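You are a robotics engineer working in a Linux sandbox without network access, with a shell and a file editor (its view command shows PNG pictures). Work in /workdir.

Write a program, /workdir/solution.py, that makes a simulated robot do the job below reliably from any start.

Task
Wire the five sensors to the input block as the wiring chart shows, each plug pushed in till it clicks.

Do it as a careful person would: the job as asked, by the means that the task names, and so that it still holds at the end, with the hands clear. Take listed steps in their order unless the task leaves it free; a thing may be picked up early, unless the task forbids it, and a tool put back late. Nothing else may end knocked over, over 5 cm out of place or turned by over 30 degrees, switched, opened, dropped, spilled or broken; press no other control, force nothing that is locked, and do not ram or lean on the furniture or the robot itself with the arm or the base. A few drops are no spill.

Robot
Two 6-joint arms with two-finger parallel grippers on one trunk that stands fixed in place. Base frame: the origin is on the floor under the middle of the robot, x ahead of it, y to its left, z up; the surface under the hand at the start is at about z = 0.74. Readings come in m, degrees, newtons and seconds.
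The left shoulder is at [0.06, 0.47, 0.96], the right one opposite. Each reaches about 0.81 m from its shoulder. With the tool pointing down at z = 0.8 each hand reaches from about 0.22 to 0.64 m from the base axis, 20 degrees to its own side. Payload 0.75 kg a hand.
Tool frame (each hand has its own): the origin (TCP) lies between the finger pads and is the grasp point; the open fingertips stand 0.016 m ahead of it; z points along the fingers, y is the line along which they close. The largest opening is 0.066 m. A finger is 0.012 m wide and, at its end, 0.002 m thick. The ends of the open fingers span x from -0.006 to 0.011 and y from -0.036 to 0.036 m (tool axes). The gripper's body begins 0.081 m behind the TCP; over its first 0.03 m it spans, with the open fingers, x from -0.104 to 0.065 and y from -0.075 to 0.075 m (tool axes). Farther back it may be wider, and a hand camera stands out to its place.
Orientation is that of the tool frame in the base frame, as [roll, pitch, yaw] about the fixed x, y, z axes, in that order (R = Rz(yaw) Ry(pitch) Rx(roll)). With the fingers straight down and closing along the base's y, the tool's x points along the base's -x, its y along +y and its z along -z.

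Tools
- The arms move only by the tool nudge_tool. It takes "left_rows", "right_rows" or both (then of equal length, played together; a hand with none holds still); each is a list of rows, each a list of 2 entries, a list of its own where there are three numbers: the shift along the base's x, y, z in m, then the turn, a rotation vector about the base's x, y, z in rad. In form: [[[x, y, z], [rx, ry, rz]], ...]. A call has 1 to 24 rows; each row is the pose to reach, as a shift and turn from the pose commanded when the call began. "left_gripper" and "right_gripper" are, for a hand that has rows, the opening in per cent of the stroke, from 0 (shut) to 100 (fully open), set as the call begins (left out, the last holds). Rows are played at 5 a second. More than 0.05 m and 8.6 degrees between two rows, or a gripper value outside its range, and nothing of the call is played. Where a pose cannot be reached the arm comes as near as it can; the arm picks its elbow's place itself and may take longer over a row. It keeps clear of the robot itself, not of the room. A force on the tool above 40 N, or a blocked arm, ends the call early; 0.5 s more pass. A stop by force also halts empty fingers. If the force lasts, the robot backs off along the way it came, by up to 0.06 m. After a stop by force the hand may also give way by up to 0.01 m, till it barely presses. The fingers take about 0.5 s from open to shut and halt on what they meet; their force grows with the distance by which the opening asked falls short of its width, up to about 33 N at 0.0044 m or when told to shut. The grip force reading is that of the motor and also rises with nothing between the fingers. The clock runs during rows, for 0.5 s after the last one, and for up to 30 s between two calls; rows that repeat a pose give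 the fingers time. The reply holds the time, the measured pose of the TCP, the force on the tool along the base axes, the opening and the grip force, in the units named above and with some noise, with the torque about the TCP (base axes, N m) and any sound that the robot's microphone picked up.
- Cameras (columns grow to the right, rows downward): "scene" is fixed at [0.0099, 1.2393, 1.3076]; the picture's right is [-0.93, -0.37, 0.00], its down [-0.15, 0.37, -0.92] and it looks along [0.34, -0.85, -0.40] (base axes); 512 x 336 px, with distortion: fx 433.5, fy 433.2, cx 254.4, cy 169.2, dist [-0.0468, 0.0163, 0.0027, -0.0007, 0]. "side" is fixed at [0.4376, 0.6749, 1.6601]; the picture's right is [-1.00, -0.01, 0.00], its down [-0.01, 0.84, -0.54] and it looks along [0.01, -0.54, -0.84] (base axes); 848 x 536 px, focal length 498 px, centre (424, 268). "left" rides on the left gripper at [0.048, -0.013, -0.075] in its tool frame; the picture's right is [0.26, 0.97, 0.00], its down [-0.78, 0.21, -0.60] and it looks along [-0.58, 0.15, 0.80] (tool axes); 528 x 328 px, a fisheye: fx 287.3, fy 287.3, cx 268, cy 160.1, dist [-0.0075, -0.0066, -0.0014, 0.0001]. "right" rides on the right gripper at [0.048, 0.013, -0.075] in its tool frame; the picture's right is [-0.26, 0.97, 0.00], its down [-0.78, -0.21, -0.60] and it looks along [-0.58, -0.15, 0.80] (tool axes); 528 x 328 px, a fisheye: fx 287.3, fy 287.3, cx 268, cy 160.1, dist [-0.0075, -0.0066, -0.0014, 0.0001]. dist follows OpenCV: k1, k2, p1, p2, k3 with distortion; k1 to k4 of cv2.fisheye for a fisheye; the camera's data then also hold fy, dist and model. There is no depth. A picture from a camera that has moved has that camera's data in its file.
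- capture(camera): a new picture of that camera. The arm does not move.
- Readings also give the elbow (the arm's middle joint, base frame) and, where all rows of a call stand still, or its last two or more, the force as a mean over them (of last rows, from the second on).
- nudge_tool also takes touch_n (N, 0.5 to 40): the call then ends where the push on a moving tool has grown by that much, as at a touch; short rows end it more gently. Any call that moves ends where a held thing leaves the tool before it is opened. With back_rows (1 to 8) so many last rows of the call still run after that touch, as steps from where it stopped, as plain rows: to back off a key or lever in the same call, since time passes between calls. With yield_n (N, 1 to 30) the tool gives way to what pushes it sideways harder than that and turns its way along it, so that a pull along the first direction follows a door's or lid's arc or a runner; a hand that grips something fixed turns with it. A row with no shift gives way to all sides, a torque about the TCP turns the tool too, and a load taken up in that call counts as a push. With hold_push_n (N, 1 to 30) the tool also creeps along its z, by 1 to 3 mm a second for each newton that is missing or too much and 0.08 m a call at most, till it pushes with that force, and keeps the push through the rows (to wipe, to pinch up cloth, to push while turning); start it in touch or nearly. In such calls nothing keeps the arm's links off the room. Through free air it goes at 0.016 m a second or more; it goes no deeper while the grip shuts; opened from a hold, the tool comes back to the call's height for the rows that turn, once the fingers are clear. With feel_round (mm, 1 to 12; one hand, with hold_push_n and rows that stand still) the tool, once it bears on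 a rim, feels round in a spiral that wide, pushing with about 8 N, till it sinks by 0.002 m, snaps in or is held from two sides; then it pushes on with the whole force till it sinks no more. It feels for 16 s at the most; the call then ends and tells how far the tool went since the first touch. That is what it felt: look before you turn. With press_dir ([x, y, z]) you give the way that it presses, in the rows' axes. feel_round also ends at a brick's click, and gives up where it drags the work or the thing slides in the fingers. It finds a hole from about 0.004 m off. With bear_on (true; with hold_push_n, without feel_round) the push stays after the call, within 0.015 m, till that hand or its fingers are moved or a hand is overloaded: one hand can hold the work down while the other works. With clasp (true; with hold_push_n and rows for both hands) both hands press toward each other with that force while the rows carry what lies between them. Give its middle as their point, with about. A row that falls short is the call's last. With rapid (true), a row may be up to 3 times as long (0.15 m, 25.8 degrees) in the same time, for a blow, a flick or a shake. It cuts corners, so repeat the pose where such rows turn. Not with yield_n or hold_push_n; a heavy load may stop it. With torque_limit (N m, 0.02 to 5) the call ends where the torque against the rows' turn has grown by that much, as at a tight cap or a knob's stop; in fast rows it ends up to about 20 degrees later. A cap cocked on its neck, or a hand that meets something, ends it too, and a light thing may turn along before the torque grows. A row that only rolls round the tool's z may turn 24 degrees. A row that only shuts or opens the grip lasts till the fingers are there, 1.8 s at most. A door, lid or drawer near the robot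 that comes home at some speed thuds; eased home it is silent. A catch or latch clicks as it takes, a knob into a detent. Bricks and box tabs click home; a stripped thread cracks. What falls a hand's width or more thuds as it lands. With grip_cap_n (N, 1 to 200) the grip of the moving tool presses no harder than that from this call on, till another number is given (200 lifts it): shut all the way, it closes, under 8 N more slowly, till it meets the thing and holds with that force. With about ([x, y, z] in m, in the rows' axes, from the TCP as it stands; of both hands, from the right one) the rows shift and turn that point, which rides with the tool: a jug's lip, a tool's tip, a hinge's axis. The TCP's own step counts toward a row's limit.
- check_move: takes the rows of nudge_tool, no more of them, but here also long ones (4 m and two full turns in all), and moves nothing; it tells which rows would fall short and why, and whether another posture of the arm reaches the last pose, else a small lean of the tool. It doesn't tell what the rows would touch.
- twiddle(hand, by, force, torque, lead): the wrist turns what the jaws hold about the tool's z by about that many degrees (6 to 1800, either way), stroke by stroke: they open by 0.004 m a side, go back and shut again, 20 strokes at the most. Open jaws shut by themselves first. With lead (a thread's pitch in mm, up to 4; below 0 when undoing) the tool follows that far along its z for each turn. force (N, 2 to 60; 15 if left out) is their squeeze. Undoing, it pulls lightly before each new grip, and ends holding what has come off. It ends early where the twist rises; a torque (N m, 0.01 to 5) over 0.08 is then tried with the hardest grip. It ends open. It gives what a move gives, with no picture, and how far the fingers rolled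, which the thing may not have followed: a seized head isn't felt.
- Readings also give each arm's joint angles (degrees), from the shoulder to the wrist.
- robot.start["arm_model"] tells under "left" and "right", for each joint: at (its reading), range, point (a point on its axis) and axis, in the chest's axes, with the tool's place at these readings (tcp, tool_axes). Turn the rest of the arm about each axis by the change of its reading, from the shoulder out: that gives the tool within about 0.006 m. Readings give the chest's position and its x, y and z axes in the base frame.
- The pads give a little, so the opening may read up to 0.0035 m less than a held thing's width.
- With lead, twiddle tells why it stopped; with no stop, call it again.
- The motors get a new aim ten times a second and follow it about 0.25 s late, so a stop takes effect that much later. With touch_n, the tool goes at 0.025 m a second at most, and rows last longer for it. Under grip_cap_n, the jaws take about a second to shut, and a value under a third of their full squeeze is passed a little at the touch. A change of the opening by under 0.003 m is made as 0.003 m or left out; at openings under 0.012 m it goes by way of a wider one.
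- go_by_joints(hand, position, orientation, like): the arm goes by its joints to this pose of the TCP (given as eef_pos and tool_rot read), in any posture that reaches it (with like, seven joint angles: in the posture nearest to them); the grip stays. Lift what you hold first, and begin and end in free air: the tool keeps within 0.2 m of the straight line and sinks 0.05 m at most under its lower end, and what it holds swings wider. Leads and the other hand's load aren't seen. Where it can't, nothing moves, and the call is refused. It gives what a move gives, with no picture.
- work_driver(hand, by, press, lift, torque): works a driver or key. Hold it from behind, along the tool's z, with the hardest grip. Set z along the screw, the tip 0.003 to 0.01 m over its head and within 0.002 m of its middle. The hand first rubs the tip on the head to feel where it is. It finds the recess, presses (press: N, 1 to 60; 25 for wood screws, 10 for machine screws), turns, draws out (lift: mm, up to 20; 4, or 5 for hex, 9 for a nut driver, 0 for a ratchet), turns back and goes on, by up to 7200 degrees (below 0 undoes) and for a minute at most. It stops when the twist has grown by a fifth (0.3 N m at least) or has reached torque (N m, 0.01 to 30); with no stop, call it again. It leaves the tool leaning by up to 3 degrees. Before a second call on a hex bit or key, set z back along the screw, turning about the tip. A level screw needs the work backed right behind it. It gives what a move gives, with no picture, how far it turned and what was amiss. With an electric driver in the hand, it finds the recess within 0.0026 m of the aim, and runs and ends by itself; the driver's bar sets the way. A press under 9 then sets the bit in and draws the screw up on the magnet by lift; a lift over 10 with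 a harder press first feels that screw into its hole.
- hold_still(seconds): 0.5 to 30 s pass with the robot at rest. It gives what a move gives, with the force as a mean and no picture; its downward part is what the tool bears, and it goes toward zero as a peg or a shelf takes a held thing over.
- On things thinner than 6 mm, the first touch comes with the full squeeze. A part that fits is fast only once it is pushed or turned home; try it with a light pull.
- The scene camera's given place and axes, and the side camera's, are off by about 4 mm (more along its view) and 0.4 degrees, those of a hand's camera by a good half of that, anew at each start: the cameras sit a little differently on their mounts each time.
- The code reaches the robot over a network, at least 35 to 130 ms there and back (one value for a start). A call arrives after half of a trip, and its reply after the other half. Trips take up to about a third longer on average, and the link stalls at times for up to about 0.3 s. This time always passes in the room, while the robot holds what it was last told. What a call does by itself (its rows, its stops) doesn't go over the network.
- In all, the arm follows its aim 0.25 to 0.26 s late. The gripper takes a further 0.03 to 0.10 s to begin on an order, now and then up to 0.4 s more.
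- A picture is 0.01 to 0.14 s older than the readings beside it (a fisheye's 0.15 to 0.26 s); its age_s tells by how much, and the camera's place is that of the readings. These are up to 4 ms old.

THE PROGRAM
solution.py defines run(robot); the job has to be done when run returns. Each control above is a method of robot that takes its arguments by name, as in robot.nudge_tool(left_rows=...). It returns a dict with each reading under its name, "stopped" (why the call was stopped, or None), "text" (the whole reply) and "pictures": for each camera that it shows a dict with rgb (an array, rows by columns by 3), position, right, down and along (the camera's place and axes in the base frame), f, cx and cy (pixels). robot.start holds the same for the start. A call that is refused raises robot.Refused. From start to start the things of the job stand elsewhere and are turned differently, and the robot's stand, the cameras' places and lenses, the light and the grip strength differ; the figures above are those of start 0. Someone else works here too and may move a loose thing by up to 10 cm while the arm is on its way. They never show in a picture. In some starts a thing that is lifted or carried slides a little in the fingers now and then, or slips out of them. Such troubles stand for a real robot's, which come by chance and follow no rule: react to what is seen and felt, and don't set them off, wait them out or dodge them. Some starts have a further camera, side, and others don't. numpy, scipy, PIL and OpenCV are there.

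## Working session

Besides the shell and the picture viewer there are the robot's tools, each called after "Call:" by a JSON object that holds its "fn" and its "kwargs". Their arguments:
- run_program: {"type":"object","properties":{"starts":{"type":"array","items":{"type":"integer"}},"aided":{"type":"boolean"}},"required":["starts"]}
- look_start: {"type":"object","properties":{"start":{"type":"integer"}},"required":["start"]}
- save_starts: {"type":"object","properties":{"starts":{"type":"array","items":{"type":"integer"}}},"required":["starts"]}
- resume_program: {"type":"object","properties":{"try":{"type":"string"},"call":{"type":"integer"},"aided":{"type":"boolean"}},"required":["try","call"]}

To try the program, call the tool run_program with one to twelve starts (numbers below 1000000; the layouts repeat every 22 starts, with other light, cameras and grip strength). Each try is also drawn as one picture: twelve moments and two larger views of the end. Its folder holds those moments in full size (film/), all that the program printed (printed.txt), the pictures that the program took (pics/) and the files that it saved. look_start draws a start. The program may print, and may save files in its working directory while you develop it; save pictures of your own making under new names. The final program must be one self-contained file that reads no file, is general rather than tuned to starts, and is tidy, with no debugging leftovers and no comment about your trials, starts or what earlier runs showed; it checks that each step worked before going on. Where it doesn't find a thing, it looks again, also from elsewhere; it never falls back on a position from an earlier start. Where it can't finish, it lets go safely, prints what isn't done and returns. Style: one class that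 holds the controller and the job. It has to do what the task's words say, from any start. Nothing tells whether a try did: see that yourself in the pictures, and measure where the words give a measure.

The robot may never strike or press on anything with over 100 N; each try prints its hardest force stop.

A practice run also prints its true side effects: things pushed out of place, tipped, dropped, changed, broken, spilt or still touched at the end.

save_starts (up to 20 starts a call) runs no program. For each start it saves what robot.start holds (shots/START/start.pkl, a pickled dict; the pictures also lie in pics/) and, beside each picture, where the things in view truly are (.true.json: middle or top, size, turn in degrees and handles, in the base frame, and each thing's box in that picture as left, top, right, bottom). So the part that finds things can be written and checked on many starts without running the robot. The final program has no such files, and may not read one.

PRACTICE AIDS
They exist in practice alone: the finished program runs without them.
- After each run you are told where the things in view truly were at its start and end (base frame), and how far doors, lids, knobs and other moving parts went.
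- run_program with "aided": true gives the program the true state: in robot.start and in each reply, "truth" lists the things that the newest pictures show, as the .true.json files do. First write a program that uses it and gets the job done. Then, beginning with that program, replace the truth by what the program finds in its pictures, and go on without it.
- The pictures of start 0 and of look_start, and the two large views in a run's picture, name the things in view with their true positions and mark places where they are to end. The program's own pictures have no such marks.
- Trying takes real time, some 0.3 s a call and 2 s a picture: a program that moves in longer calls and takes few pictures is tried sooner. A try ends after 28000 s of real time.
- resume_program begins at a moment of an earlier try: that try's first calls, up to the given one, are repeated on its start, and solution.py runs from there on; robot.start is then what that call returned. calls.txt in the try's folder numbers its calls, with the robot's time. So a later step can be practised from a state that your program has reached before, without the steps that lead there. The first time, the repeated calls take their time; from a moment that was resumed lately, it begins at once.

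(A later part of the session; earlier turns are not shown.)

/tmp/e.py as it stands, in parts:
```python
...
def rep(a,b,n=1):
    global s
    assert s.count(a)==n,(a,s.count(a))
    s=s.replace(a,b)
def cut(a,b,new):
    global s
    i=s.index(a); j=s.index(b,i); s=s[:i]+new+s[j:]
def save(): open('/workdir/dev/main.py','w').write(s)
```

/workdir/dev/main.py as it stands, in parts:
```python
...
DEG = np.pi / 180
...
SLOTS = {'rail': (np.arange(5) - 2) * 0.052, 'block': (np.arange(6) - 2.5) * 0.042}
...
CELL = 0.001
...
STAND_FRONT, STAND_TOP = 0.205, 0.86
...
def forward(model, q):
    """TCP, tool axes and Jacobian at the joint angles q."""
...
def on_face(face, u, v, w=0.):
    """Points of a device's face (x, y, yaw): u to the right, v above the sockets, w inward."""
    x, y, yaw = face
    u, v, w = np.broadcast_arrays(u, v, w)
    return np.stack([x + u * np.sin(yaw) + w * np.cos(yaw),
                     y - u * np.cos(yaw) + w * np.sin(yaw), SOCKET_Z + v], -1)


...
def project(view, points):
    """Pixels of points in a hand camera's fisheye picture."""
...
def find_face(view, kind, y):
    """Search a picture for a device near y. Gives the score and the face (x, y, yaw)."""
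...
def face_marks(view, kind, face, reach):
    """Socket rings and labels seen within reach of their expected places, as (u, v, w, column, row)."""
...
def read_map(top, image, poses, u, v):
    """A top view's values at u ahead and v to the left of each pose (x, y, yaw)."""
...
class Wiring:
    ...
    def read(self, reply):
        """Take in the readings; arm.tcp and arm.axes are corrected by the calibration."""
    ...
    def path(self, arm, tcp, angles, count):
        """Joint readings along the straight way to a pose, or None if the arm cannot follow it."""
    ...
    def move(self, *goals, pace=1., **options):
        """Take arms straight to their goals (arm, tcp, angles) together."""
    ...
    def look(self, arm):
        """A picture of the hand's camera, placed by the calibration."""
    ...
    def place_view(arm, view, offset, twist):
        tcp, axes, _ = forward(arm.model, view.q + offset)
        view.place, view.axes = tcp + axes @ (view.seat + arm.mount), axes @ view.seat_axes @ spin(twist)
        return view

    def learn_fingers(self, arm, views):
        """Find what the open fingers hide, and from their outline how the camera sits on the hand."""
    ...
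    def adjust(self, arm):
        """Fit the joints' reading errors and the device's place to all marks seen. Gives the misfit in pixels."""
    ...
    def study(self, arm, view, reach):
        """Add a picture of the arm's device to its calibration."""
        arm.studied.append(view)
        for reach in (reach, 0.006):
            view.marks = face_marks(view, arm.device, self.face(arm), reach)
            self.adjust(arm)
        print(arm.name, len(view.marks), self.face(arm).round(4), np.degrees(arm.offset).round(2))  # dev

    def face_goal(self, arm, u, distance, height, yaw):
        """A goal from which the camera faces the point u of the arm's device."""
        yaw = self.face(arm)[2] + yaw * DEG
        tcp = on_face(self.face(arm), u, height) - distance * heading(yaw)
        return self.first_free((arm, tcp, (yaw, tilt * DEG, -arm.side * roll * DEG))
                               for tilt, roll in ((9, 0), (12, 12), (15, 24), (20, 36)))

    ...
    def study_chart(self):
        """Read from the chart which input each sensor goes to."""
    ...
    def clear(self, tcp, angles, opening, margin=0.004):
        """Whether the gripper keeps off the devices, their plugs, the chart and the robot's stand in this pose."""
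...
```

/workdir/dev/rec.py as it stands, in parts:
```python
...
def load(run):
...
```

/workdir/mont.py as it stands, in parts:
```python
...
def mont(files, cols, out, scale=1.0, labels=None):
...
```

```bash
cd /workdir; sed -n 820,1250p dev/main.py
```

```text
                    arm.table = arm.table if index and arm.table else top
        for arm in arms:  # dev
            print('survey', arm.name, [(*p.place[:2].round(3).tolist(), round(p.yaw / DEG), round(p.score, 2)) for p in arm.plugs])  # dev

    def look_closely(self, arm, plug):
        """The same plug as seen from close above, or None if it is not there any more."""
        goal = self.gaze(arm, plug.place, plug.yaw, 0.22) or self.gaze(arm, plug.place, arm.side * 90 * DEG, 0.25)
        if not goal or not self.travel(goal, STROKE):
            return None
        plugs = self.plugs_in(top_view(self.look(arm), self.faces, plug.place, (0.07, 0.07)))
        return next((seen for seen in plugs if apart(seen, plug) < 0.009), None)

    def find_partner(self, arm):
        """Draw the other hand's plug outward and see which plug on this side follows it."""
        other, before = self.other(arm), arm.plugs
        self.move(self.shift_goal(other, [0, other.side * TUG, 0]), pace=0.4, touch_n=16)
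        self.survey(arm)
        moved = [(new.place - old.place, new) for new in displaced(arm.plugs, before)
                 for old in displaced(before, arm.plugs) if apart(new, old) < 1.5 * TUG]
        moved = sorted(((other.side * shift[1], new) for shift, new in moved), key=lambda pair: -pair[0])
        print('tug', [(round(a, 4), round(np.linalg.norm(b.place - self.held_place(other)), 3)) for a, b in moved])  # dev
        taut = [(shift, new) for shift, new in moved if shift > 0.4 * TUG
                and abs(np.linalg.norm(new.place - self.held_place(other)) - LEAD_SPAN) < 0.025]
        if taut and all(new is taut[0][1] or shift < 0.65 * taut[0][0] for shift, new in taut):
            return taut[0][1]
        return None

    def find_stray(self, arm):
        """The plug that the hand has lost or laid down: the one that none of the other loose plugs accounts for."""
        self.survey(arm)
        for plug in displaced(arm.plugs, arm.others):
            if np.linalg.norm(plug.place - arm.stray) < 0.015:
                return plug
        gaps = np.reshape([apart(a, b) for a, b in product(arm.plugs, arm.others)], (len(arm.plugs), len(arm.others)))
        known = linear_sum_assignment(gaps)[0]
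        surplus = [plug for index, plug in enumerate(arm.plugs) if index not in known]
        return surplus[0] if len(surplus) == 1 and len(arm.plugs) + len(arm.filled) == len(SENSORS) else None

    # ------------------------------------------------------------ taking plugs

    def price_tilts(self, arm):
        """How ill each tilt of the hand on a plug suits the socket that the plug is for."""
        prices = {}
        for tilt in TILTS:
            place = TIP - [0, 0, 0.006] + 0.004 * attitude(0, tilt, 0)[0]
            roll = self.socket_roll(arm, Record(place=place, tilt=tilt - DEG), 50)
            if roll is not None:
                prices[tilt] = (roll / (35 * DEG)) ** 2 + ((tilt - TILTS[0]) / (25 * DEG)) ** 2
        if not prices:
            raise RuntimeError(f'a socket of the {arm.device} is out of reach')
        arm.prices = {tilt: min(prices.get(tilt, np.inf) - min(prices.values()), 3 + abs(tilt)) for tilt in TILTS}

    def plan_grasp(self, arm, plug):
        """The cheapest way to take a plug, if possible with the hand tilted as its socket needs."""
        cost, along, opening, shift = finger_room(plug)
        cost += 2 * sum(apart(plug, missed) < 0.005 for missed in self.missed)
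        point = plug.place + along * heading(plug.yaw) + shift * heading(plug.yaw + np.pi / 2)
        leans = product(TILTS, np.array([0, 6, -6, 12, -12, 18, -18, 24, -24]) * DEG)
        for price, tilt, roll in sorted((arm.prices[a] + (b / (16 * DEG)) ** 2, a, b) for a, b in leans):
            angles = (plug.yaw, tilt, roll)
            axes = attitude(*angles)
            for width in (opening, min(opening, 0.019)):
                depth = (PLUG_Z - TABLE + ((hand_points(width)[:12] - TIP) @ axes.T)[:, 2].min()) / -axes[2, 2]
                tcp, up = point - axes @ (TIP - [0, 0, depth]), axes[:, 2] / axes[2, 2]
                if (depth > 0.0012 and self.clear(tcp, angles, width)
                        and all(self.reachable(arm, tcp + rise * up, angles) for rise in (0, 0.07))):
                    return Record(cost=cost + price, tcp=tcp, up=up, angles=angles, opening=width)
        return Record(cost=np.inf)

    def grip(self, arm, opening):
        self.follow([(arm, [arm.q] * 2)], **{arm.name + '_gripper': 100 * opening / STROKE})

    def held_place(self, arm):
        return arm.tcp + arm.axes @ arm.held.place

    def held_ends(self, arm):
        view = self.look(arm)
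        view.tag, view.held, view.gap = 'held', arm.held, arm.gap  # dev
        return plug_ends(view, self.held_place(arm), arm.axes @ arm.held.axis)[0]

    def firm(self, arm):
        """Whether the plug still sits in the fingers as it was taken."""
        slide = self.held_ends(arm) - arm.held.ends
        print('firm', arm.name, (slide * 1e3).round(1), arm.gap)  # dev
        return GRIP_GAPS[0] < arm.gap < GRIP_GAPS[1] and np.abs(slide).max() < 0.0012

    def descend(self, arm, plan):
        """Lower the open fingers about a plug till they touch the table."""
        for rise, pace in ((0.032, 0.7), (0.014, 0.3), (0.004, 0.25), (-0.002, 0.25)):
            self.move((arm, plan.tcp + rise * plan.up, plan.angles), pace=pace, touch_n=20)
            if arm.tcp[2] > plan.tcp[2] + max(rise, 0) + 0.0035:
                return False
        return True

    def pick(self, arm, plug, limit=np.inf):
        """Take a plug by its body and draw it off the table and the device, if that costs less than limit."""
        seen = self.look_closely(arm, plug)
        plan = self.plan_grasp(arm, seen) if seen else Record(cost=np.inf)
        print('pick', arm.name, seen and (seen.place.round(4), round(seen.yaw / DEG), round(seen.score, 2)), round(plan.cost, 2), plan.cost < 99 and (np.degrees(plan.angles).round(), plan.opening))  # dev
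        self.missed.append(plug)
        if plan.cost >= limit or not self.travel((arm, plan.tcp + 0.07 * plan.up, plan.angles), plan.opening):
            return False
        if self.descend(arm, plan):
            lowest = (arm.tcp + hand_points(plan.opening)[:12] @ arm.axes.T)[:, 2].min()
            self.grip(arm, 0)
            print('  lowest', round(lowest - TABLE, 4), 'gap', arm.gap, np.round(self.reply[arm.name + '_ft_force']))  # dev
        if not GRIP_GAPS[0] < arm.gap < GRIP_GAPS[1]:
            print('MISSED', arm.name, arm.gap)  # dev
            self.let_go(arm)
            return False
        place = arm.axes.T @ (np.r_[seen.place[:2], min(lowest, TABLE + 0.002) + PLUG_Z - TABLE] - arm.tcp)
        tilt = self.angles(arm)[1]
        arm.held = Record(place=place * [1, 0, 1], tilt=tilt, axis=attitude(0, tilt, 0)[0])
        ends = self.held_ends(arm)
        ahead = np.clip(ends.mean(), -0.003, 0.003)
        arm.held.place, arm.held.ends = arm.held.place + ahead * arm.held.axis, ends - ahead
        print('  place', (place * 1e3).round(1), 'ends', (ends * 1e3).round(1))  # dev
        arm.others, arm.stray, self.missed = [loose for loose in arm.plugs if loose is not plug], None, self.missed[:-1]
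        if self.other(arm).held:
            self.move(self.shift_goal(self.other(arm), [0, arm.side * 0.02, 0]), pace=0.5)
        self.move(self.shift_goal(arm, 0.018 * plan.up), pace=0.5, **{arm.name + '_gripper': 0})
        if self.standoff(arm) < 0.07:
            self.move(self.shift_goal(arm, [self.standoff(arm) - 0.075, 0, 0]), pace=0.4)
        return True

    def let_go(self, arm):
        """Open the fingers a little and draw them off the plug."""
        arm.held = None
        self.grip(arm, 0.024)
        self.move(self.shift_goal(arm, -0.035 * arm.axes[:, 2]), pace=0.5)

    def take_first_end(self):
        """Take the plug that is easiest to get, sooner one that wired leads will come to cover."""
        self.left.stray = self.right.stray = None
        self.survey(*self.arms)
        offers = [(self.plan_grasp(arm, plug).cost + 4 * (1 - plug.score) + 8 * (self.face(arm)[0] - plug.place[0])
                   + 3 * arm.side * (plug.place[1] - self.middle()), arm, plug)
                  for arm in self.arms for plug in arm.plugs if arm.side * np.sin(plug.yaw) > -0.7]
        if not offers:
            raise RuntimeError('no loose plug was found')
        self.pick(*min(offers, key=lambda offer: offer[0])[1:])

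    def take_other_end(self, arm):
        """Take the free plug of the lead that the other hand holds or has plugged in."""
        other = self.other(arm)
        if arm.stray is not None:
            plug = self.find_stray(arm)
            print('stray', arm.name, arm.stray.round(3), plug and plug.place.round(3))  # dev
            if (plug and self.pick(arm, plug)) or not other.held:
                return
            y = (plug.place if plug else arm.stray)[1] + other.side * (LEAD_SPAN - 0.07)
            self.carry(self.outward_goal(other, np.array([self.face(other)[0] - 0.12, y, PLUG_Z + 0.018])))
            arm.stray = None
            self.survey(arm)
        for limit in np.arange(1.5, 9):
            plug = self.find_partner(arm)
            if plug and self.plan_grasp(arm, plug).cost < limit and self.pick(arm, plug, limit + 0.7):
                return
        self.put_down(other)

    # ------------------------------------------------------------ carrying plugs

    def standoff(self, arm):
        return self.face(arm)[0] - self.held_place(arm)[0]

    def shift_goal(self, arm, shift):
        return arm, arm.tcp + shift, self.angles(arm)

    @staticmethod
    def carry_goal(arm, held, place, yaw, roll):
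        """The goal that puts a plug, held that way, level at a place."""
        angles = (yaw, held.tilt, roll)
        return arm, place - attitude(*angles) @ held.place, angles

    def outward_goal(self, arm, place):
        """A goal that puts the held plug at a place, pointing away from the other hand."""
        goals = [self.carry_goal(arm, arm.held, place, arm.side * 90 * DEG, roll * DEG) for roll in (0, 12, -12, 24, -24)]
        return self.first_free(goals, 0.024) or goals[0]

    def carry(self, *goals):
        """Carry the held plugs to their goals, high enough to pass over those that are plugged in."""
        self.move(*[self.shift_goal(arm, [min(0, self.standoff(arm) - 0.05), -arm.side * 0.01,
                                          CARRY_Z - self.held_place(arm)[2]]) for arm, _, _ in goals], pace=0.6)
        above = [(arm, np.r_[tcp[:2], CARRY_Z - (attitude(*angles) @ arm.held.place)[2]], angles)
                 for arm, tcp, angles in goals]
        return self.move(*above, pace=0.8) and self.move(*goals, pace=0.6)

    def put_down(self, arm):
        """Set the held plug on the table below it."""
        arm.stray = np.r_[self.held_place(arm)[:2], PLUG_Z]
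        lowest = (arm.tcp + hand_points(0.024)[:12] @ arm.axes.T)[:, 2].min()
        self.move(self.shift_goal(arm, [0, 0, max(PLUG_Z - self.held_place(arm)[2], TABLE - lowest) + 0.002]),
                  pace=0.4, touch_n=20)
        self.let_go(arm)

    def lay_down(self, arm):
        """Lay the held plug where it can be taken anew, with its lead so straight that it stays there."""
        other = self.other(arm)
        if other.slot in other.filled:
            outs = [LEAD_SPAN - 0.13 - abs(self.mouth(other, other.slot)[1] - self.middle())]
        else:
            outs = [0.33, 0.39, 0.45]

        def cost(place):
            spot = Record(place=place, yaw=arm.side * 90 * DEG, top=arm.table)
            bare = read_map(arm.table, arm.table.tones[..., 1] * arm.table.seen, [*place[:2], spot.yaw],
                            *grid(0.03, 0.016, 0.002))
            return self.plan_grasp(arm, spot).cost + 15 * (1 - bare.mean()) + 3 * abs(place[1] - self.middle())

        place = min((np.array([self.face(arm)[0] - back, self.middle() + arm.side * out, PLUG_Z])
                     for back in np.arange(0.08, 0.19, 0.015) for out in outs), key=cost) + [0, 0, 0.018]
        print('LAY DOWN', arm.name, place.round(3))  # dev
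        goals = [self.outward_goal(arm, place)]
        if other.held:
            goals.append(self.outward_goal(other, place + [0, other.side * (LEAD_SPAN - 0.05), 0]))
        self.carry(*goals)
        self.put_down(arm)

    # ------------------------------------------------------------ plugging in

    def socket_roll(self, arm, held, most=55):
        """The least roll with which a plug held that way can be pushed into the arm's socket, or None."""
        ahead = heading(self.face(arm)[2])
        for roll in -arm.side * np.arange(0, most + 1, 3) * DEG:
            _, tcp, angles = self.carry_goal(arm, held, self.mouth(arm, arm.slot) - SEATED * ahead, self.face(arm)[2], roll)
            if self.clear(tcp, angles, 0.024, 0.002) and self.reachable(arm, tcp + 0.005 * ahead, angles):
                return roll
        return None

    def socket_goal(self, arm, out, miss=(0, 0)):
        """The goal that holds the plug's middle that far before the arm's socket, and to its right and above it."""
        place = on_face(self.face(arm), SLOTS[arm.device][arm.slot] + miss[0], miss[1], -out)
        return self.carry_goal(arm, arm.held, place, self.face(arm)[2], arm.held.roll)

    def socket_offset(self, arm):
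        """How far the held plug's middle is to the right of its socket, above it and before it."""
        offset, yaw = self.held_place(arm) - self.mouth(arm, arm.slot), self.face(arm)[2]
        return np.array([offset @ heading(yaw - np.pi / 2), offset[2], -offset @ heading(yaw)])

    @staticmethod
    def best_aim(arm):
        """Where beside a socket's measured middle the pin is likeliest to enter, going by this arm's tries."""
        spots = np.dstack(grid(0.004, 0.004, 0.00025)).reshape(-1, 2)
        near = lambda spot, spread: np.exp(-0.5 * np.sum((spots - spot) ** 2, 1) / spread ** 2)
        belief = near(0, 0.0014)
        for spot, entered in arm.tries:
            belief *= 0.3 + 0.7 * near(spot, 0.0015) if entered else 1 - 0.9 * near(spot, 0.0014)
        return spots[belief.argmax()]

    def push(self, arm):
        """Steer the plug into its socket and push ever harder till it clicks; a plug on the rim is not forced."""
        ahead, miss, clicks = heading(self.face(arm)[2]), self.best_aim(arm), self.clicks

        def joints(out):
            way = self.path(*self.socket_goal(arm, out, miss), 2)
            return way[-1] if way else arm.q

        jacobian = forward(arm.model, joints(0.02) + arm.offset)[2]
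        lead = np.clip(np.linalg.solve(jacobian, np.r_[ahead, 0, 0, 0]) / 0.5, -1, 1) * DEAD_BAND
        for out in (0.033, 0.0305, 0.028):
            self.aim(arm, joints(out) + lead, 2)
            lead += 0.55 * np.clip(joints(out) - arm.q, -0.5 * DEG, 0.5 * DEG)
            self.note(arm, out)  # dev
        offsets = [self.socket_offset(arm)]
        for force in (0, 5, 10, 14, 18, 22, 26, 30, 33):
            if self.clicks > clicks or (force > 14 and offsets[-1][2] > RIM):
                break
            load = jacobian[:3].T @ ahead * force / STIFFNESS
            self.aim(arm, joints(np.clip(offsets[-1][2] - 0.0015, 0.012, 0.022)) + lead + load, 3)
            offsets.append(self.socket_offset(arm))
            self.note(arm, force)  # dev
        self.aim(arm, arm.q, 2)
        inside = [offset for offset in offsets if offset[2] < RIM - 0.001] if self.clicks > clicks else []
        arm.tries.append(((inside or offsets[1:] or offsets)[0][:2], bool(inside)))
        print('try', arm.name, (miss * 1e3).round(1), (arm.tries[-1][0] * 1e3).round(1), arm.tries[-1][1])  # dev
        return self.clicks > clicks

    def note(self, arm, step):  # dev
        print('push', arm.name, arm.slot, step, (self.reply['stopped'] or '')[30:60], self.reply.get('heard') or '', ((self.held_place(arm) - self.mouth(arm, arm.slot)) * 1e3).round(1), np.degrees(self.angles(arm) - self.socket_goal(arm, 0)[2]).round(1), np.round(self.reply[arm.name + '_ft_force']))  # dev
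  # dev
    def push_home(self, arm):
        """Push the held plug into its socket, aiming a little aside where it does not go in."""
        for _ in range(5):
            if self.push(arm):
                return True
            print('NO CLICK', arm.name)  # dev
            self.move(self.socket_goal(arm, 0.04), pace=0.25)
            if not self.firm(arm):
                break
        return False

    def plug_in(self, arms):
        """Bring the held plugs to their sockets and push them home, or lay down one that is badly held."""
        for arm in arms:
            arm.held.roll = self.socket_roll(arm, arm.held)
            if arm.held.roll is None:
                return self.lay_down(arm)
        if not self.carry(*[self.socket_goal(arm, 0.048) for arm in arms]):
            raise RuntimeError('the plugs could not be brought to their sockets')
        self.move(*[self.socket_goal(arm, 0.037) for arm in arms], pace=0.3)
        for arm in arms:
            if not self.firm(arm):
                return self.lay_down(arm)
        for arm in arms:
            if not self.push_home(arm):
                return self.lay_down(arm)
            arm.filled.append(arm.slot)
            self.let_go(arm)
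            view = self.look(arm)  # dev
            view.tag, view.slot = 'released', arm.slot  # dev
            print('released', arm.name, arm.slot, (plug_ends(view, self.mouth(arm, arm.slot) - [0.016, 0, 0], heading(self.face(arm)[2])) * [[1e3], [1]]).round(2).tolist())  # dev

    # ------------------------------------------------------------ the job

    def wire(self, sensor, socket):
        """Connect a sensor and an input with one lead; the next step follows from what the hands hold."""
        self.left.slot, self.right.slot, self.missed = sensor, socket, []
        trouble = 'the lead could not be taken and plugged in'
        for _ in range(20):
            busy = [arm for arm in self.arms if arm.slot not in arm.filled]
            empty = [arm for arm in busy if not arm.held]
            if not busy:
                return
            for arm in busy:
                self.price_tilts(arm)
            try:
                if len(empty) == 2:
                    self.take_first_end()
                elif empty:
                    self.take_other_end(*empty)
                else:
                    self.plug_in(busy)
            except RuntimeError as error:
                trouble = error
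                print('TROUBLE', error)  # dev
        raise RuntimeError(trouble)

    def withdraw(self):
        """Set down what the hands still hold and take them clear of the work."""
        for arm in self.arms:
            with suppress(RuntimeError):
                if arm.held:
                    self.put_down(arm)
        for arm in self.arms:
            if len(self.faces) == 2:
                self.travel(self.rest(arm), STROKE)

    def work(self):
        try:
            self.find_devices()
            inputs = self.study_chart()
            for sensor in np.argsort(inputs):
                print('=====', list(SENSORS)[sensor], inputs[sensor] + 1)  # dev
                self.wire(sensor, inputs[sensor])
            for arm in self.arms:  # dev
                for u, d, h in ((0.06, 0.07, 0.09), (-0.06, 0.07, 0.09), (0, 0.03, 0.13)):  # dev
                    goal = self.face_goal(arm, u, d, h, 0)  # dev
                    if goal and self.travel(goal, STROKE):  # dev
                        self.look(arm).tag = 'final'  # dev
        except (RuntimeError, self.robot.Refused) as error:
            left = [name for index, name in enumerate(SENSORS) if index not in self.left.filled[:len(self.right.filled)]]
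            print(f'Not wired: {", ".join(left)} ({error}).')
        self.withdraw()


def run(robot):
    Wiring(robot).work()
```

```bash
cd /workdir; ls runs | tail -12; head -30 runs/015_start13/log.txt | cut -c1-220; cat dev/rec.py; cat dev/t16.py; cat dev/t19.py; cat dev/wrap.py; cat /tmp/e.py
```

```text
012_start10
013_start2
013_start4
013_start7
013_start8
014_start0
014_start21
014_start4
015_start13
015_start18
015_start21
015_start9
[1]    move 1 True [('left', [0.38, 0.33, 1.0], [0.0, -25.0, 0.0], [-0.2, 0.9, -1.7]), ('right', [0.38, -0.21, 1.0], [0.0, -25.0, 0.0], [2.0, -1.1, -0.3])]  
[4]    move 1 True [('left', [0.33, 0.33, 1.0], [0.0, 5.0, 0.0], [-0.9, -0.8, 1.7]), ('right', [0.33, -0.21, 1.0], [0.0, 5.0, 0.0], [-1.8, 1.3, 4.1])]  
[7]    move 1 True [('left', [0.31, 0.26, 1.0], [0.0, 28.0, 0.0], [0.3, 0.6, -1.6]), ('right', [0.31, -0.14, 1.0], [0.0, 28.0, 0.0], [-0.4, -0.6, -2.4])]  
[9] left [-0.0007  0.0014  0.002 ] 0.8277119994163513 [ 0.51950397  0.39585573 -0.06981317]
[9] right [ 0.0031 -0.0003 -0.0008] 0.7923181653022766 [ 0.55132349 -0.03727895  0.        ]
[10]    move 1 True [('left', [0.32, 0.41, 0.918], [-4.0, 9.0, 0.0], [-2.3, -0.5, 2.3]), ('right', [0.351, -0.037, 0.918], [0.0, 9.0, 0.0], [-0.8, -0.4, -2.2])]  
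[11] left 7 [ 0.5156  0.3886 -0.029 ] [ 0.   -0.09 -0.1   0.42 -0.2   0.08]
[12] right 0 [ 0.5502 -0.1447  0.414 ] [-0.  0.  0.  0.  0. -0.]
[13]    move 1 True [('left', [0.375, 0.313, 0.888], [28.0, 9.0, 0.0], [0.5, 2.7, -2.4]), ('right', [0.456, -0.274, 0.888], [54.0, 9.0, 0.0], [-2.9, -2.3, 1.9])]  
[14] left 8 [ 0.5183  0.3883 -0.0223] [ 0.    0.12  0.08  0.35 -1.1   0.27]
[15] right 0 [ 0.5502 -0.1447  0.414 ] [-0.  0.  0.  0.  0. -0.]
[16]    move 1 True [('left', [0.382, 0.471, 0.888], [-31.0, 9.0, 0.0], [0.5, -2.7, 0.9]), ('right', [0.391, -0.127, 0.888], [-6.0, 9.0, 0.0], [3.1, 1.1, -1.3])]  
[17] left 6 [0.5162 0.3953 0.0067] [ 0.   -0.04  0.33  0.07 -0.94  2.15]
[18] right 0 [ 0.5502 -0.1447  0.414 ] [-0.  0.  0.  0.  0. -0.]
[19]    move 1 True [('left', [0.396, 0.394, 0.858], [0.0, 9.0, 0.0], [-0.5, 1.4, -0.3]), ('right', [0.44, -0.193, 0.858], [24.0, 9.0, 0.0], [-0.3, 1.1, 0.8])]  
[20] left 6 [0.5156 0.3957 0.0103] [-0.   -0.38  0.65  0.05 -1.15  2.27]
[21] right 0 [ 0.5502 -0.1447  0.414 ] [-0.  0.  0.  0.  0. -0.]
[22]    move 1 True [('left', [0.436, 0.325, 0.834], [1.0, 9.0, 0.0], [-1.9, 0.8, -1.4]), ('right', [0.505, -0.241, 0.834], [24.0, 9.0, 0.0], [-0.2, -0.9, -1.1])]  
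[23] left 4 [0.5155 0.3954 0.0112] [-0.   -0.29  0.56  0.08 -1.06  2.25]
[24] right 0 [ 0.5502 -0.1447  0.414 ] [-0.  0.  0.  0.  0. -0.]
[25]    move 1 True [('left', [0.435, 0.464, 0.834], [1.0, 9.0, 0.0], [1.1, -2.7, 1.9]), ('right', [0.449, -0.113, 0.834], [24.0, 9.0, 0.0], [-2.4, 1.6, 0.4])]  
[26] left 4 [ 0.5163  0.3951 -0.0013] [-0.   -0.09  0.41  0.05 -1.06  1.86]
[27] right 1 [ 0.5629 -0.1202  0.4117] [ 0.  0.  0. -0.  0. -0.]
[27] Not wired: BEAM, GUARD, AIR, DISC, SPEED (the sockets of the block could not be measured).
[28]    move 1 True [('left', [0.346, 0.437, 0.98], [0.0, 0.0, 0.0], [2.1, -0.9, 3.0])]  
[29]    move 1 True [('right', [0.38, -0.163, 0.98], [0.0, 0.0, 0.0], [2.9, -0.1, -1.6])]  
"""Record / replay wrappers for development."""
import pickle, numpy as np, cv2, glob, traceback, time
def slim(r):
    r=dict(r); r['pictures']={c:dict(p,rgb=cv2.imencode('.png',p['rgb'])[1]) for c,p in (r.get('pictures') or {}).items()}; return r
class Rec:
    def __init__(s,robot): s.robot=robot; s.start=robot.start; s.Refused=robot.Refused; s.log=[]
    def __getattr__(s,name):
        def call(**kw):
            try: r=getattr(s.robot,name)(**kw)
            except s.Refused as e:
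                s.log.append((name,kw,str(e))); print('REFUSED',name,e); raise
            s.log.append((name,kw,slim(r))); return r
        return call
    def save(s,extra=None): pickle.dump(dict(start=slim(s.start),log=s.log,extra=extra),open('rec.pkl','wb'))
class End(BaseException): pass
class Replay:
    class Refused(Exception): pass
    def __init__(s,run,stop=None):
        s.run=run; d=pickle.load(open(run+'/rec.pkl','rb')); s.start=d['start']; s.log=d['log']; s.extra=d['extra']; s.i=0; s.stop=stop or len(s.log)
    def __getattr__(s,name):
        def call(**kw):
            while s.i<s.stop and s.log[s.i][0]!=name:
                if name!='capture': return s.last
                s.i+=1
            if s.i>=s.stop: raise End()
            n,k,r=s.log[s.i]; s.i+=1
            if isinstance(r,str): raise s.Refused(r)
            r=dict(r); r['pictures']={c:dict(p,rgb=cv2.imdecode(p['rgb'],1)) for c,p in r['pictures'].items()}
            if name!='capture': s.last=r
            return r
        return call

def load(run):
    "recorded run -> dict with views (Records with rgb, free)"
    from types import SimpleNamespace as R
    if not run.startswith('runs'): run=sorted(glob.glob('runs/'+(run if '_' in run else '*_start'+run)))[-1]
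    d=pickle.load(open(run+'/rec.pkl','rb')); d['run']=run; d['arms']={a['name']:R(**a) for a in d['extra']['arms']}; d['views']=[]
    for i,n,v in d['extra']['views']:
        r=d['log'][i-1][2]
        d['views'].append(R(call=i,arm=n,truth=r.get('truth'),rgb=cv2.imdecode(r['pictures'][n]['rgb'],1).astype(np.float32),free=d['arms'][n].free,**v))
    return d
import sys,pickle; sys.path.insert(0,'dev'); sys.path.insert(0,'.')
import main; from main import *; import rec
def wiring(run):
    d=rec.load(run); r=Record(start=d['start']); w=Wiring(r); w.faces=d['extra']['faces']; w.chart=d['extra']['chart']
    for arm,a in zip(w.arms,d['extra']['arms']):
        for k in ('offset','mount','twist','free','camera'): setattr(arm,k,a.get(k))
    w.read(d['start']); return w,d
if __name__=='__main__':
  w,d=wiring(sys.argv[1]); arm=w.right; arm.slot=int(sys.argv[2]); print(w.faces,w.chart,np.degrees(arm.offset).round(1))
  model=arm.model; span=np.linalg.norm(model.points[[1,4]]-model.points[2],axis=1).sum(); print(span, model.points.round(3), model.tcp, np.degrees(model.low), np.degrees(model.high))
  for tilt in range(10,65,5):
    line=''
    for roll in range(10,70,5):
        held=Record(place=TIP-[0,0,0.006]+0.004*attitude(0,tilt*DEG,0)[0],tilt=tilt*DEG)
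        _,tcp,an=w.carry_goal(arm,held,w.mouth(arm,arm.slot)-[SEATED,0,0],w.face(arm)[2],roll*DEG)
        t=tcp+[0.008,0,0]; wrist=t+attitude(*an)@model.axes.T@(model.points[4]-model.tcp)
        way=w.path(Record(model=model,q=model.q,offset=0,tcp=model.tcp,axes=model.axes),t,an,5)
        line+=f" {'c' if w.clear(tcp,an,0.024,0.002) else '-'}{(span-np.linalg.norm(wrist-model.points[1]))*1e3:4.0f}/{way[-1][4]/DEG if way else 0:3.0f}"
    print(tilt,line)
"detector check on recorded survey views"
import sys; sys.path.insert(0,'dev'); sys.path.insert(0,'.')
import main; from main import *; import rec; from mont import mont
ims=[];lab=[];tot=hit=0;false=[]
for run in sys.argv[1:]:
    d=rec.load(run); faces=d['extra']['faces']; mid=(faces['rail'][1]+faces['block'][1])/2; done=set()
    for v in d['views']:
        if v.call<36 or getattr(v,'tag',None) or not v.truth: continue
        T=v.truth['things'] if isinstance(v.truth,dict) else v.truth
        P=np.array([t['centre'] for t in T if t['name']=='sensor plug']).reshape(-1,3)
        key=(v.arm,tuple(v.place.round(2)),tuple(P.round(2).ravel()))
        if key in done: continue
        done.add(key)
        A=d['arms'][v.arm]; tcp,axes,_=forward(A.model,v.q+A.offset); ray=axes@np.array([-0.42,0.14*A.side,0.9]); c=v.place+ray*(PLUG_Z-v.place[2])/ray[2]
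        close=np.linalg.norm(c-v.place)<0.3
        top=top_view(v,faces,c,(0.07,0.07) if close else (0.17,0.22)); found=find_plugs(top)
        def crop(p,name):
            u,w=grid(0.05,0.05,0.0005); a,_=sample(v,v.rgb,np.dstack([p[0]+u,p[1]+w,0*u+PLUG_Z]))
            t=read_map(top,np.dstack([top.tones,top.seen]),[p[0],p[1],0],u,w).reshape(*u.shape,3)
            g=lambda x: np.dstack([x*t[...,2]*200,x*200,x*200])
            ims.append(np.clip(np.hstack([a[...,::-1],g(t[...,1])]),0,255).astype(np.uint8)); lab.append(f'{run[-2:]}:{v.call} {name}')
        for p in P[P[:,2]<0.756]:
            vis=read_map(top,top.seen,[p[0],p[1],0],*grid(0.008,0.025,0.002)).mean()
            if vis<0.8: continue
            tot+=1; m=[f for f in found if np.linalg.norm((f.place-p)[:2])<0.022]
            if m: hit+=1
            else: crop(p,'miss')
        for f in found:
            img=v.place+(P-v.place)*((PLUG_Z-v.place[2])/(P[:,2]-v.place[2]))[:,None]
            if not len(P) or np.linalg.norm((img-f.place)[:,:2],axis=1).min()>0.025: false.append(round(f.score,2)); crop(f.place,'F%.2f'%f.score)
print(tot,hit,false,len(ims))
k=np.unique(np.linspace(0,len(ims)-1,min(len(ims),24)).astype(int))
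if ims: mont([ims[i] for i in k],4,'v/a.png',1,[lab[i] for i in k])
import sys; sys.path.insert(0,'/workdir/dev')
import main, rec, traceback, numpy as np
def run(robot):
    r=rec.Rec(robot); w=main.Wiring(r); views=[]; log=open('log.txt','w')
    def say(*a):
        print(f'[{len(r.log)}]',*a,file=log,flush=True)
        if str(a[0]).startswith(('Not','TROUBLE','LAY','MISSED','NO CLICK','stray')): print(f'[{len(r.log)}]',*a)
    main.print=say
    look=w.look
    def look2(arm,*a,**k):
        v=look(arm,*a,**k); views.append((len(r.log),arm.name,v)); return v
    w.look=look2
    move=w.move
    def move2(*g,**k):
        n=len(r.log); ok=move(*g,**k)
        main.print('   move',len(r.log)-n,ok,[(a.name,p.round(3).tolist(),np.degrees(o).round().tolist(),((a.tcp-p)*1e3).round(1).tolist()) for a,p,o in g],w.reply['stopped'] or '',w.reply.get('heard','')); return ok
    w.move=move2
    try: w.work()
    except Exception: traceback.print_exc(file=sys.stdout)
    finally:
        r.save(dict(faces=w.faces,chart=w.chart,arms=[{k:v for k,v in vars(a).items() if k not in('studied','plugs','others','table')} for a in w.arms],views=[(i,n,{k:x for k,x in vars(v).items() if k not in('rgb','free')}) for i,n,v in views]))
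s=open('/workdir/dev/main.py').read()
def rep(a,b,n=1):
    global s
    assert s.count(a)==n,(a,s.count(a))
    s=s.replace(a,b)
def cut(a,b,new):
    global s
    i=s.index(a); j=s.index(b,i); s=s[:i]+new+s[j:]
def save(): open('/workdir/dev/main.py','w').write(s)
```

```bash
cd /workdir; cat > dev/t20.py <<'EOF'
import sys; sys.path.insert(0,'dev'); sys.path.insert(0,'.')
import main; from main import *; import rec; from mont import mont
d=rec.load('015_start13'); ims=[];lab=[]
for v in d['views']:
    if v.arm=='right' and v.call in (6,9,12,15):
        A=d['arms']['right']
        tcp,axes,_=forward(A.model,v.q); v.place,v.axes=tcp+axes@(v.seat+A.mount),axes@v.seat_axes
        sc,f=find_face(v,'block',v.place[1]); print(v.call,sc,f,len(face_marks(v,'block',f,0.018)),len(face_marks(v,'block',np.array([0.5513,-0.0373,0]),0.018)))
        im=v.rgb.astype(np.uint8)[...,::-1].copy()
        for p in project(v,on_face(f,SLOTS['block'],0)): cv2.circle(im,tuple(p.round().astype(int)),2,(0,255,0),1)
        for p in project(v,on_face([0.5513,-0.0373,0],SLOTS['block'],0)): cv2.circle(im,tuple(p.round().astype(int)),2,(0,0,255),1)
        ims.append(im); lab.append(str(v.call))
print([ (t['name'],t['centre']) for t in (d['start']['truth']['things'] if isinstance(d['start']['truth'],dict) else d['start']['truth']) if 'block' in t['name']])
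mont(ims,2,'v/a.png',1.5,lab)
EOF
python3 dev/t20.py; cat mont.py
```

```text
6 0.3528417646884918 [ 0.58848506 -0.3241777  -0.27925268] 0 0
9 0.7923181653022766 [ 0.55132349 -0.03727895  0.        ] 7 7
12 0.6488062143325806 [ 0.53539953 -0.05571741  0.        ] 10 5
15 0.5697829127311707 [ 0.5166215  -0.10603397  0.        ] 9 0
[]
import sys, cv2, numpy as np
def mont(files, cols, out, scale=1.0, labels=None):
    ims=[]
    for i,f in enumerate(files):
        im=cv2.imread(f) if isinstance(f,str) else f
        if im is None: im=np.zeros((10,10,3),np.uint8)
        if scale!=1: im=cv2.resize(im,None,fx=scale,fy=scale,interpolation=cv2.INTER_AREA if scale<1 else cv2.INTER_CUBIC)
        im=im.copy()
        if labels: cv2.putText(im,str(labels[i]),(4,18),0,0.6,(0,255,255),2)
        ims.append(im)
    h=max(i.shape[0] for i in ims); w=max(i.shape[1] for i in ims)
    rows=(len(ims)+cols-1)//cols
    M=np.zeros((rows*h,cols*w,3),np.uint8)
    for k,im in enumerate(ims):
        M[k//cols*h:k//cols*h+im.shape[0],k%cols*w:k%cols*w+im.shape[1]]=im
    cv2.imwrite(out,M)
```

View /workdir/v/a.png

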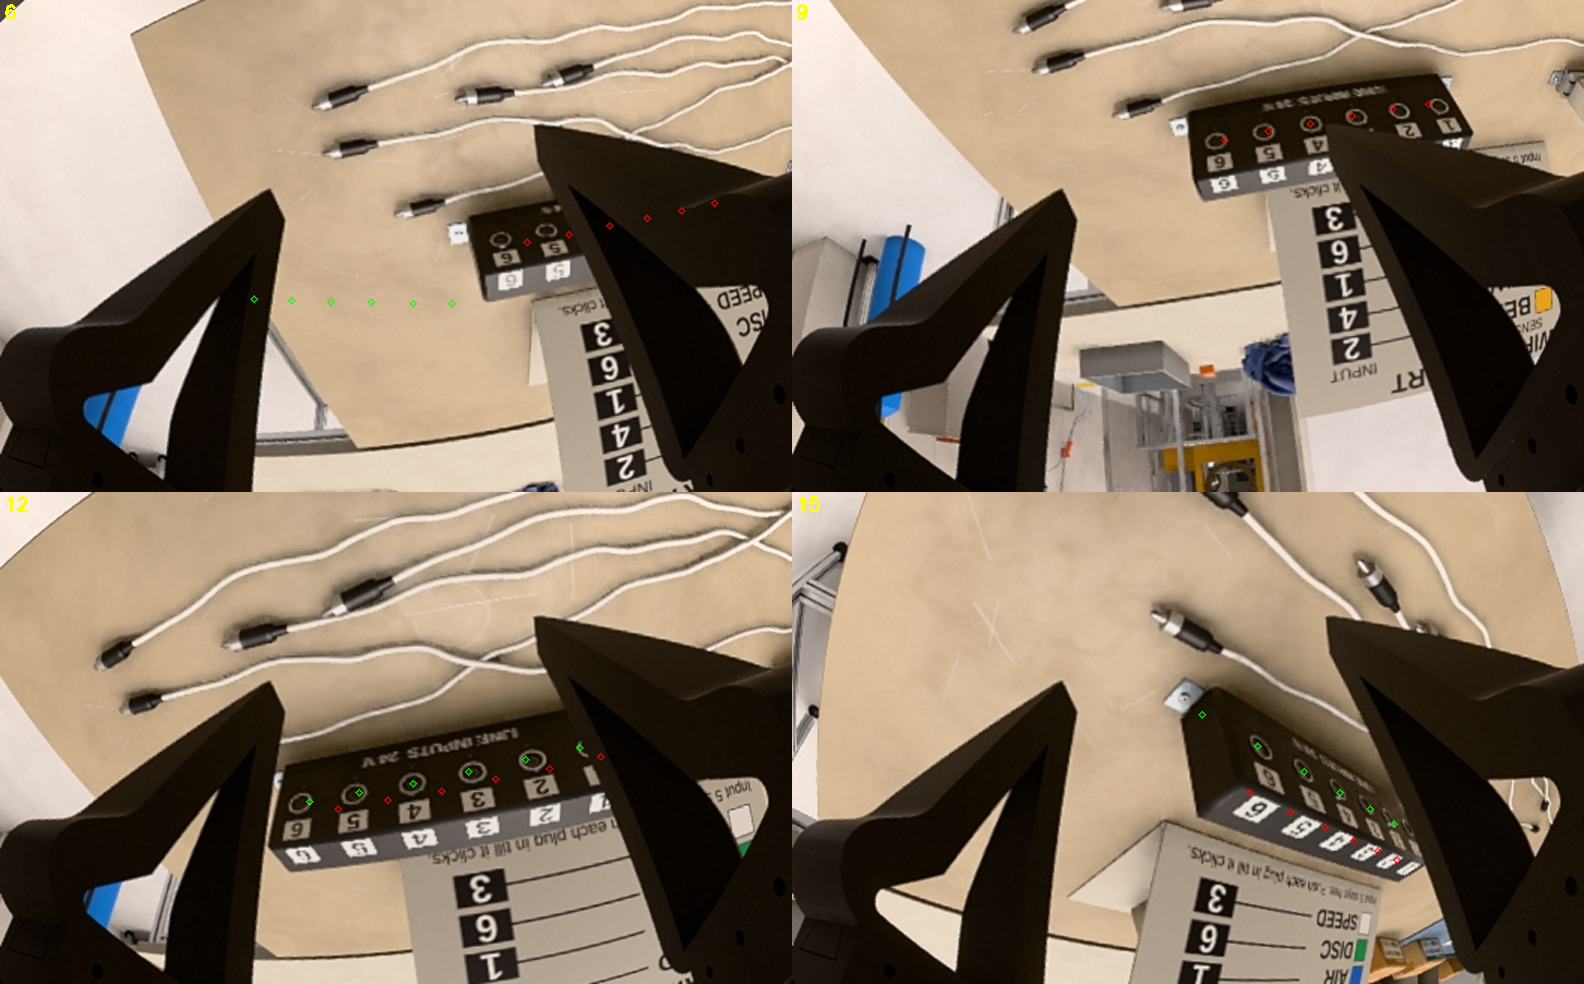

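```bash
cd /workdir; cp dev/main.py dev/main_v3.py; cat /tmp/e.py - > /tmp/e1.py <<'EOF'
cut('''    def study(self, arm, view, reach):''','''    def face_goal(''','''    def study(self, arm, view):
        """Add a picture of the arm's device to its calibration, if it shows enough marks."""
        for reach in (0.014, 0.006):
            marks = face_marks(view, arm.device, self.face(arm), reach)
            if len(marks) < 3:
                break
            view.marks = marks
            arm.studied = [seen for seen in arm.studied if seen is not view] + [view]
            self.adjust(arm)
        print(arm.name, len(marks), self.face(arm).round(4), np.degrees(arm.offset).round(2))  # dev

    def calibrated(self, arm):
        """Whether many marks were seen, those at both ends of the device among them, and all agree."""
        slots = [mark[0] for view in arm.studied for mark in view.marks]
        ends = SLOTS[arm.device][[0, -1]]
        print('calibrated', arm.name, len(slots), [slots.count(end) for end in ends], slots and self.adjust(arm))  # dev
        return len(slots) >= 20 and min(slots.count(end) for end in ends) >= 2 and self.adjust(arm) < 0.8

''')
cut('''    def find_devices(self):''','''    def study_chart(self):''','''    def overlook(self, arms, x, spread, tilt):
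        """Pictures from high over the table, with the hands that far to either side."""
        self.move(*[(arm, np.array([x, 0.06 + arm.side * spread, 1.0]), (0, tilt * DEG, 0)) for arm in arms],
                  **{arm.name + '_gripper': 100 for arm in arms})
        return [self.look(arm) for arm in arms]

    def locate_device(self, arm, view):
        """Begin the arm's calibration afresh with a picture, if its device is found there."""
        arm.offset, arm.twist, arm.studied = np.zeros(6), np.zeros(3), []
        self.read(self.reply)
        score, face = find_face(self.place_view(arm, view, arm.offset, arm.twist), arm.device, view.place[1])
        print(arm.name, arm.mount.round(4), score, face)  # dev
        if score > 0.58:
            self.faces[arm.device] = face
            self.study(arm, view)
        return bool(arm.studied)

    def find_devices(self):
        """Find the sensor rail and the input block, and calibrate each arm on its device."""
        pictures = [self.overlook(self.arms, *pose) for pose in ((0.38, 0.27, -25), (0.33, 0.27, 5), (0.31, 0.2, 28))]
        for arm, views in zip(self.arms, zip(*pictures)):
            self.learn_fingers(arm, views)
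        arms, views = self.arms, pictures[-1]
        for spread, tilt in ((0.33, 25), (0.13, 25), (0.25, 38), (0.42, 15), (0.2, 20), (0.3, 10)):
            found = [arm for arm, view in zip(arms, views) if self.locate_device(arm, view)]
            for shot in ((0, 0.20, 0.13, 0), (0, 0.16, 0.10, 30), (0, 0.16, 0.10, -30), (0, 0.12, 0.07, 0),
                         (0.07, 0.08, 0.045, 0), (-0.07, 0.08, 0.045, 0)):
                goals = [goal for goal in (self.face_goal(arm, *shot) for arm in found) if goal]
                if goals and self.move(*goals):
                    for arm, _, _ in goals:
                        self.study(arm, self.look(arm))
            arms = [arm for arm in arms if not self.calibrated(arm)]
            if not arms:
                return
            views = self.overlook(arms, 0.3, spread, tilt)
        raise RuntimeError(f'the {arms[0].device} was not found')

''')
save()
EOF
python3 /tmp/e1.py
cat > dev/t21.py <<'EOF'
"offline calibration replay"
import sys,glob; sys.path.insert(0,'dev'); sys.path.insert(0,'.')
import main; from main import *; import rec
for run in sys.argv[1:]:
    d=rec.load(run); w=Wiring(Record(start=d['start'])); out=[]
    main.print=lambda *a: out.append(a)
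    for arm in w.arms:
        out.clear()
        V=[v for v in d['views'] if v.arm==arm.name][:9]
        for v in V: v.free=None; v.marks=None
        if not hasattr(V[0],'seat'): print(run,'old'); break
        w.learn_fingers(arm,V[:3])
        ok=w.locate_device(arm,V[2])
        if ok:
            for v in V[3:]:
                v.free=arm.free; w.study(arm,w.place_view(arm,v,arm.offset,arm.twist))
        c=w.calibrated(arm)
        print(run,arm.name,round(out[0][2],2),[o[1] for o in out[1:-1]],c,out[-1][2:],ok and ((w.face(arm)-d['extra']['faces'][arm.device])*1e3).round(1),np.degrees(arm.offset).round(1))
EOF
time python3 dev/t21.py $(ls runs | grep -E '^01[2-5]')
```

```text
Traceback (most recent call last):
  File "/workdir/dev/t21.py", line 5, in <module>
    d=rec.load(run); w=Wiring(Record(start=d['start'])); out=[]
  File "/workdir/dev/rec.py", line 37, in load
    d=pickle.load(open(run+'/rec.pkl','rb')); d['run']=run; d['arms']={a['name']:R(**a) for a in d['extra']['arms']}; d['views']=[]
                                                                                                 ~~~~~~~~~~^^^^^^^^
TypeError: 'NoneType' object is not subscriptable

real	0m0.393s
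user	0m0.518s
sys	0m0.057s
```

```bash
cd /workdir; time python3 dev/t21.py $(ls runs | grep -E '^01[3-5]')
```

```text
013_start2 left 0.85 [7, 8, 8, 7, 5, 3, 4] True (42, [6, 3], np.float64(0.2661126595426708)) [ 0.1 -0.1 -1.4] [ 0.   0.2 -0.   3.4  1.5  2. ]
013_start2 right 0.78 [11, 10, 8, 10, 6, 4, 6] True (55, [4, 8], np.float64(0.1290283911328487)) [ 0.5 -0.1 -2.4] [-0.   0.4 -0.4  0.1 -1.7 -1.5]
013_start4 left 0.87 [8, 8, 8, 7, 6, 5, 4] True (46, [7, 3], np.float64(0.18257671539851117)) [ 0.2 -0.3 -2.4] [-0.   0.4 -0.5  0.1 -1.5 -0.4]
013_start4 right 0.72 [11, 10, 11, 10, 8, 4, 6] True (60, [5, 9], np.float64(0.13198998990787913)) [ 0.1 -0.2 -2.3] [-0.   0.1  0.  -0.3  3.2 -1.1]
013_start7 left 0.81 [9, 8, 8, 8, 6, 5, 4] True (48, [9, 3], np.float64(0.17511406525588313)) [-0.1  0.  -0.1] [ 0.   0.1  0.2 -1.8 -0.2 -0.9]
013_start7 right 0.78 [11, 8, 8, 8, 6, 4, 6] True (51, [4, 8], np.float64(0.1749693386519482)) [ 0.8 -0.1 -3.4] [-0.   0.   0.   0.5 -2.7  2. ]
013_start8 left 0.81 [9, 8, 8, 7, 6, 4, 4] True (46, [8, 3], np.float64(0.20249073575180887)) [-0.1 -0.2 -1.7] [-0.   0.1  0.3  3.1  1.2  1.7]
013_start8 right 0.81 [12, 12, 10, 10, 8, 6, 6] True (64, [8, 8], np.float64(0.14263486387363855)) [ 0.2 -0.1 -1.8] [ 0.   0.2  0.  -2.   0.6 -1.2]
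014_start0 left 0.86 [6, 8, 8, 8, 6, 4, 4] True (44, [8, 3], np.float64(0.21557660276751736)) [0.1 0.  0.1] [ 0.  -0.   0.3 -2.4 -2.9 -2.2]
014_start0 right 0.77 [8, 10, 12, 10, 8, 4, 6] True (58, [4, 12], np.float64(0.1356609962556945)) [-0.  -0.   0.2] [-0.   0.3 -0.2  0.2 -0.8  0.2]
014_start21 left 0.75 [5, 8, 8, 7, 5, 4, 4] True (41, [6, 3], np.float64(0.18231200640627776)) [ 0.1 -0.   0.1] [ 0.   0.1 -0.1  1.1 -0.3 -0.2]
014_start21 right 0.59 [6, 10, 10, 11, 6, 4, 5] True (52, [5, 8], np.float64(0.16283460836552877)) [-0.2 -0.1  0.3] [ 0.   0.2 -0.4  2.5 -0.1  1.6]
014_start4 left 0.86 [8, 8, 8, 7, 6, 4, 4] True (45, [7, 3], np.float64(0.18531309867736923)) [ 0.3 -0.4 -2.8] [-0.   0.4 -0.6  0.2 -1.4 -0.4]
014_start4 right 0.72 [11, 10, 10, 10, 6, 4, 6] True (57, [5, 8], np.float64(0.15456582973919808)) [-0.3  0.2  1.9] [-0.   0.2  0.  -0.4  3.  -1.1]
015_start13 left 0.83 [7, 7, 8, 6, 6, 4, 4] True (42, [8, 3], np.float64(0.2322056752767594)) [-0.   0.  -1.3] [-0.   0.   0.3  0.  -0.9  1.8]
015_start13 right 0.79 [7, 10, 8, 4, 4, 0, 6] True (39, [2, 10], np.float64(0.17313246889540324)) [ -63.4   77.7 -389.9] [-0.  -0.1  0.4  3.8  1.3 -3.6]
015_start18 left 0.78 [5, 8, 8, 7, 7, 4, 4] True (43, [9, 2], np.float64(0.22496303223886116)) [-0.6 -0.  -1.7] [-0.   0.1 -0.1  2.5  1.   1.9]
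015_start18 right 0.73 [8, 10, 10, 10, 6, 4, 6] True (54, [6, 6], np.float64(0.12475005554669247)) [0.1 0.2 1.2] [ 0.   0.3 -0.3 -0.6  0.8  0.2]
015_start21 left 0.74 [5, 8, 8, 7, 5, 4, 4] True (41, [6, 3], np.float64(0.13951724470186377)) [ 0.1 -0.   0. ] [ 0.   0.   0.1  1.  -0.5 -0. ]
015_start21 right 0.59 [6, 10, 10, 10, 6, 4, 5] True (51, [4, 8], np.float64(0.13431830057891148)) [-0.1 -0.1 -0.2] [-0.   0.1 -0.3  2.5 -0.2  1.6]
015_start9 left 0.86 [9, 8, 8, 7, 6, 3, 4] True (45, [8, 3], np.float64(0.1838277878597015)) [ 0.9 -0.8 -1.2] [ 0.   0.1  0.  -0.   0.2  3.5]
015_start9 right 0.73 [12, 10, 10, 8, 6, 4, 6] True (56, [6, 8], np.float64(0.20471483682305802)) [0.  0.5 2.1] [ 0.   0.3 -0.3  1.   2.  -0.2]
real	0m38.170s
user	0m36.747s
sys	0m1.483s
```

```bash
cd /workdir; cat /tmp/e.py - > /tmp/e1.py <<'EOF'
rep("min(slots.count(end) for end in ends) >= 2","all(end in slots for end in ends)")
rep("if score > 0.58:","if score > 0.55:")
rep("STAND_FRONT, STAND_TOP = 0.205, 0.86","STAND_FRONT, STAND_TOP = 0.188, 0.848")
save()
EOF
python3 /tmp/e1.py
python3 - <<'EOF'
s=open('/workdir/dev/t19.py').read()
s=s.replace("t=read_map(top,np.dstack([top.tones,top.seen]),[p[0],p[1],0],u,w).reshape(*u.shape,3)","t=cv2.remap(np.dstack([top.tones,top.seen]).astype(np.float32),((np.dstack([p[0]+u,p[1]+w])-top.origin)/CELL).astype(np.float32),None,cv2.INTER_LINEAR)")
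open('/workdir/dev/t19.py','w').write(s)
EOF
time python3 dev/t19.py 015_start9 015_start21 015_start18 014_start0 014_start4
```

```text
807 754 [np.float64(0.67), np.float64(0.7)] 55
real	2m35.319s
user	2m34.270s
sys	0m1.627s
```

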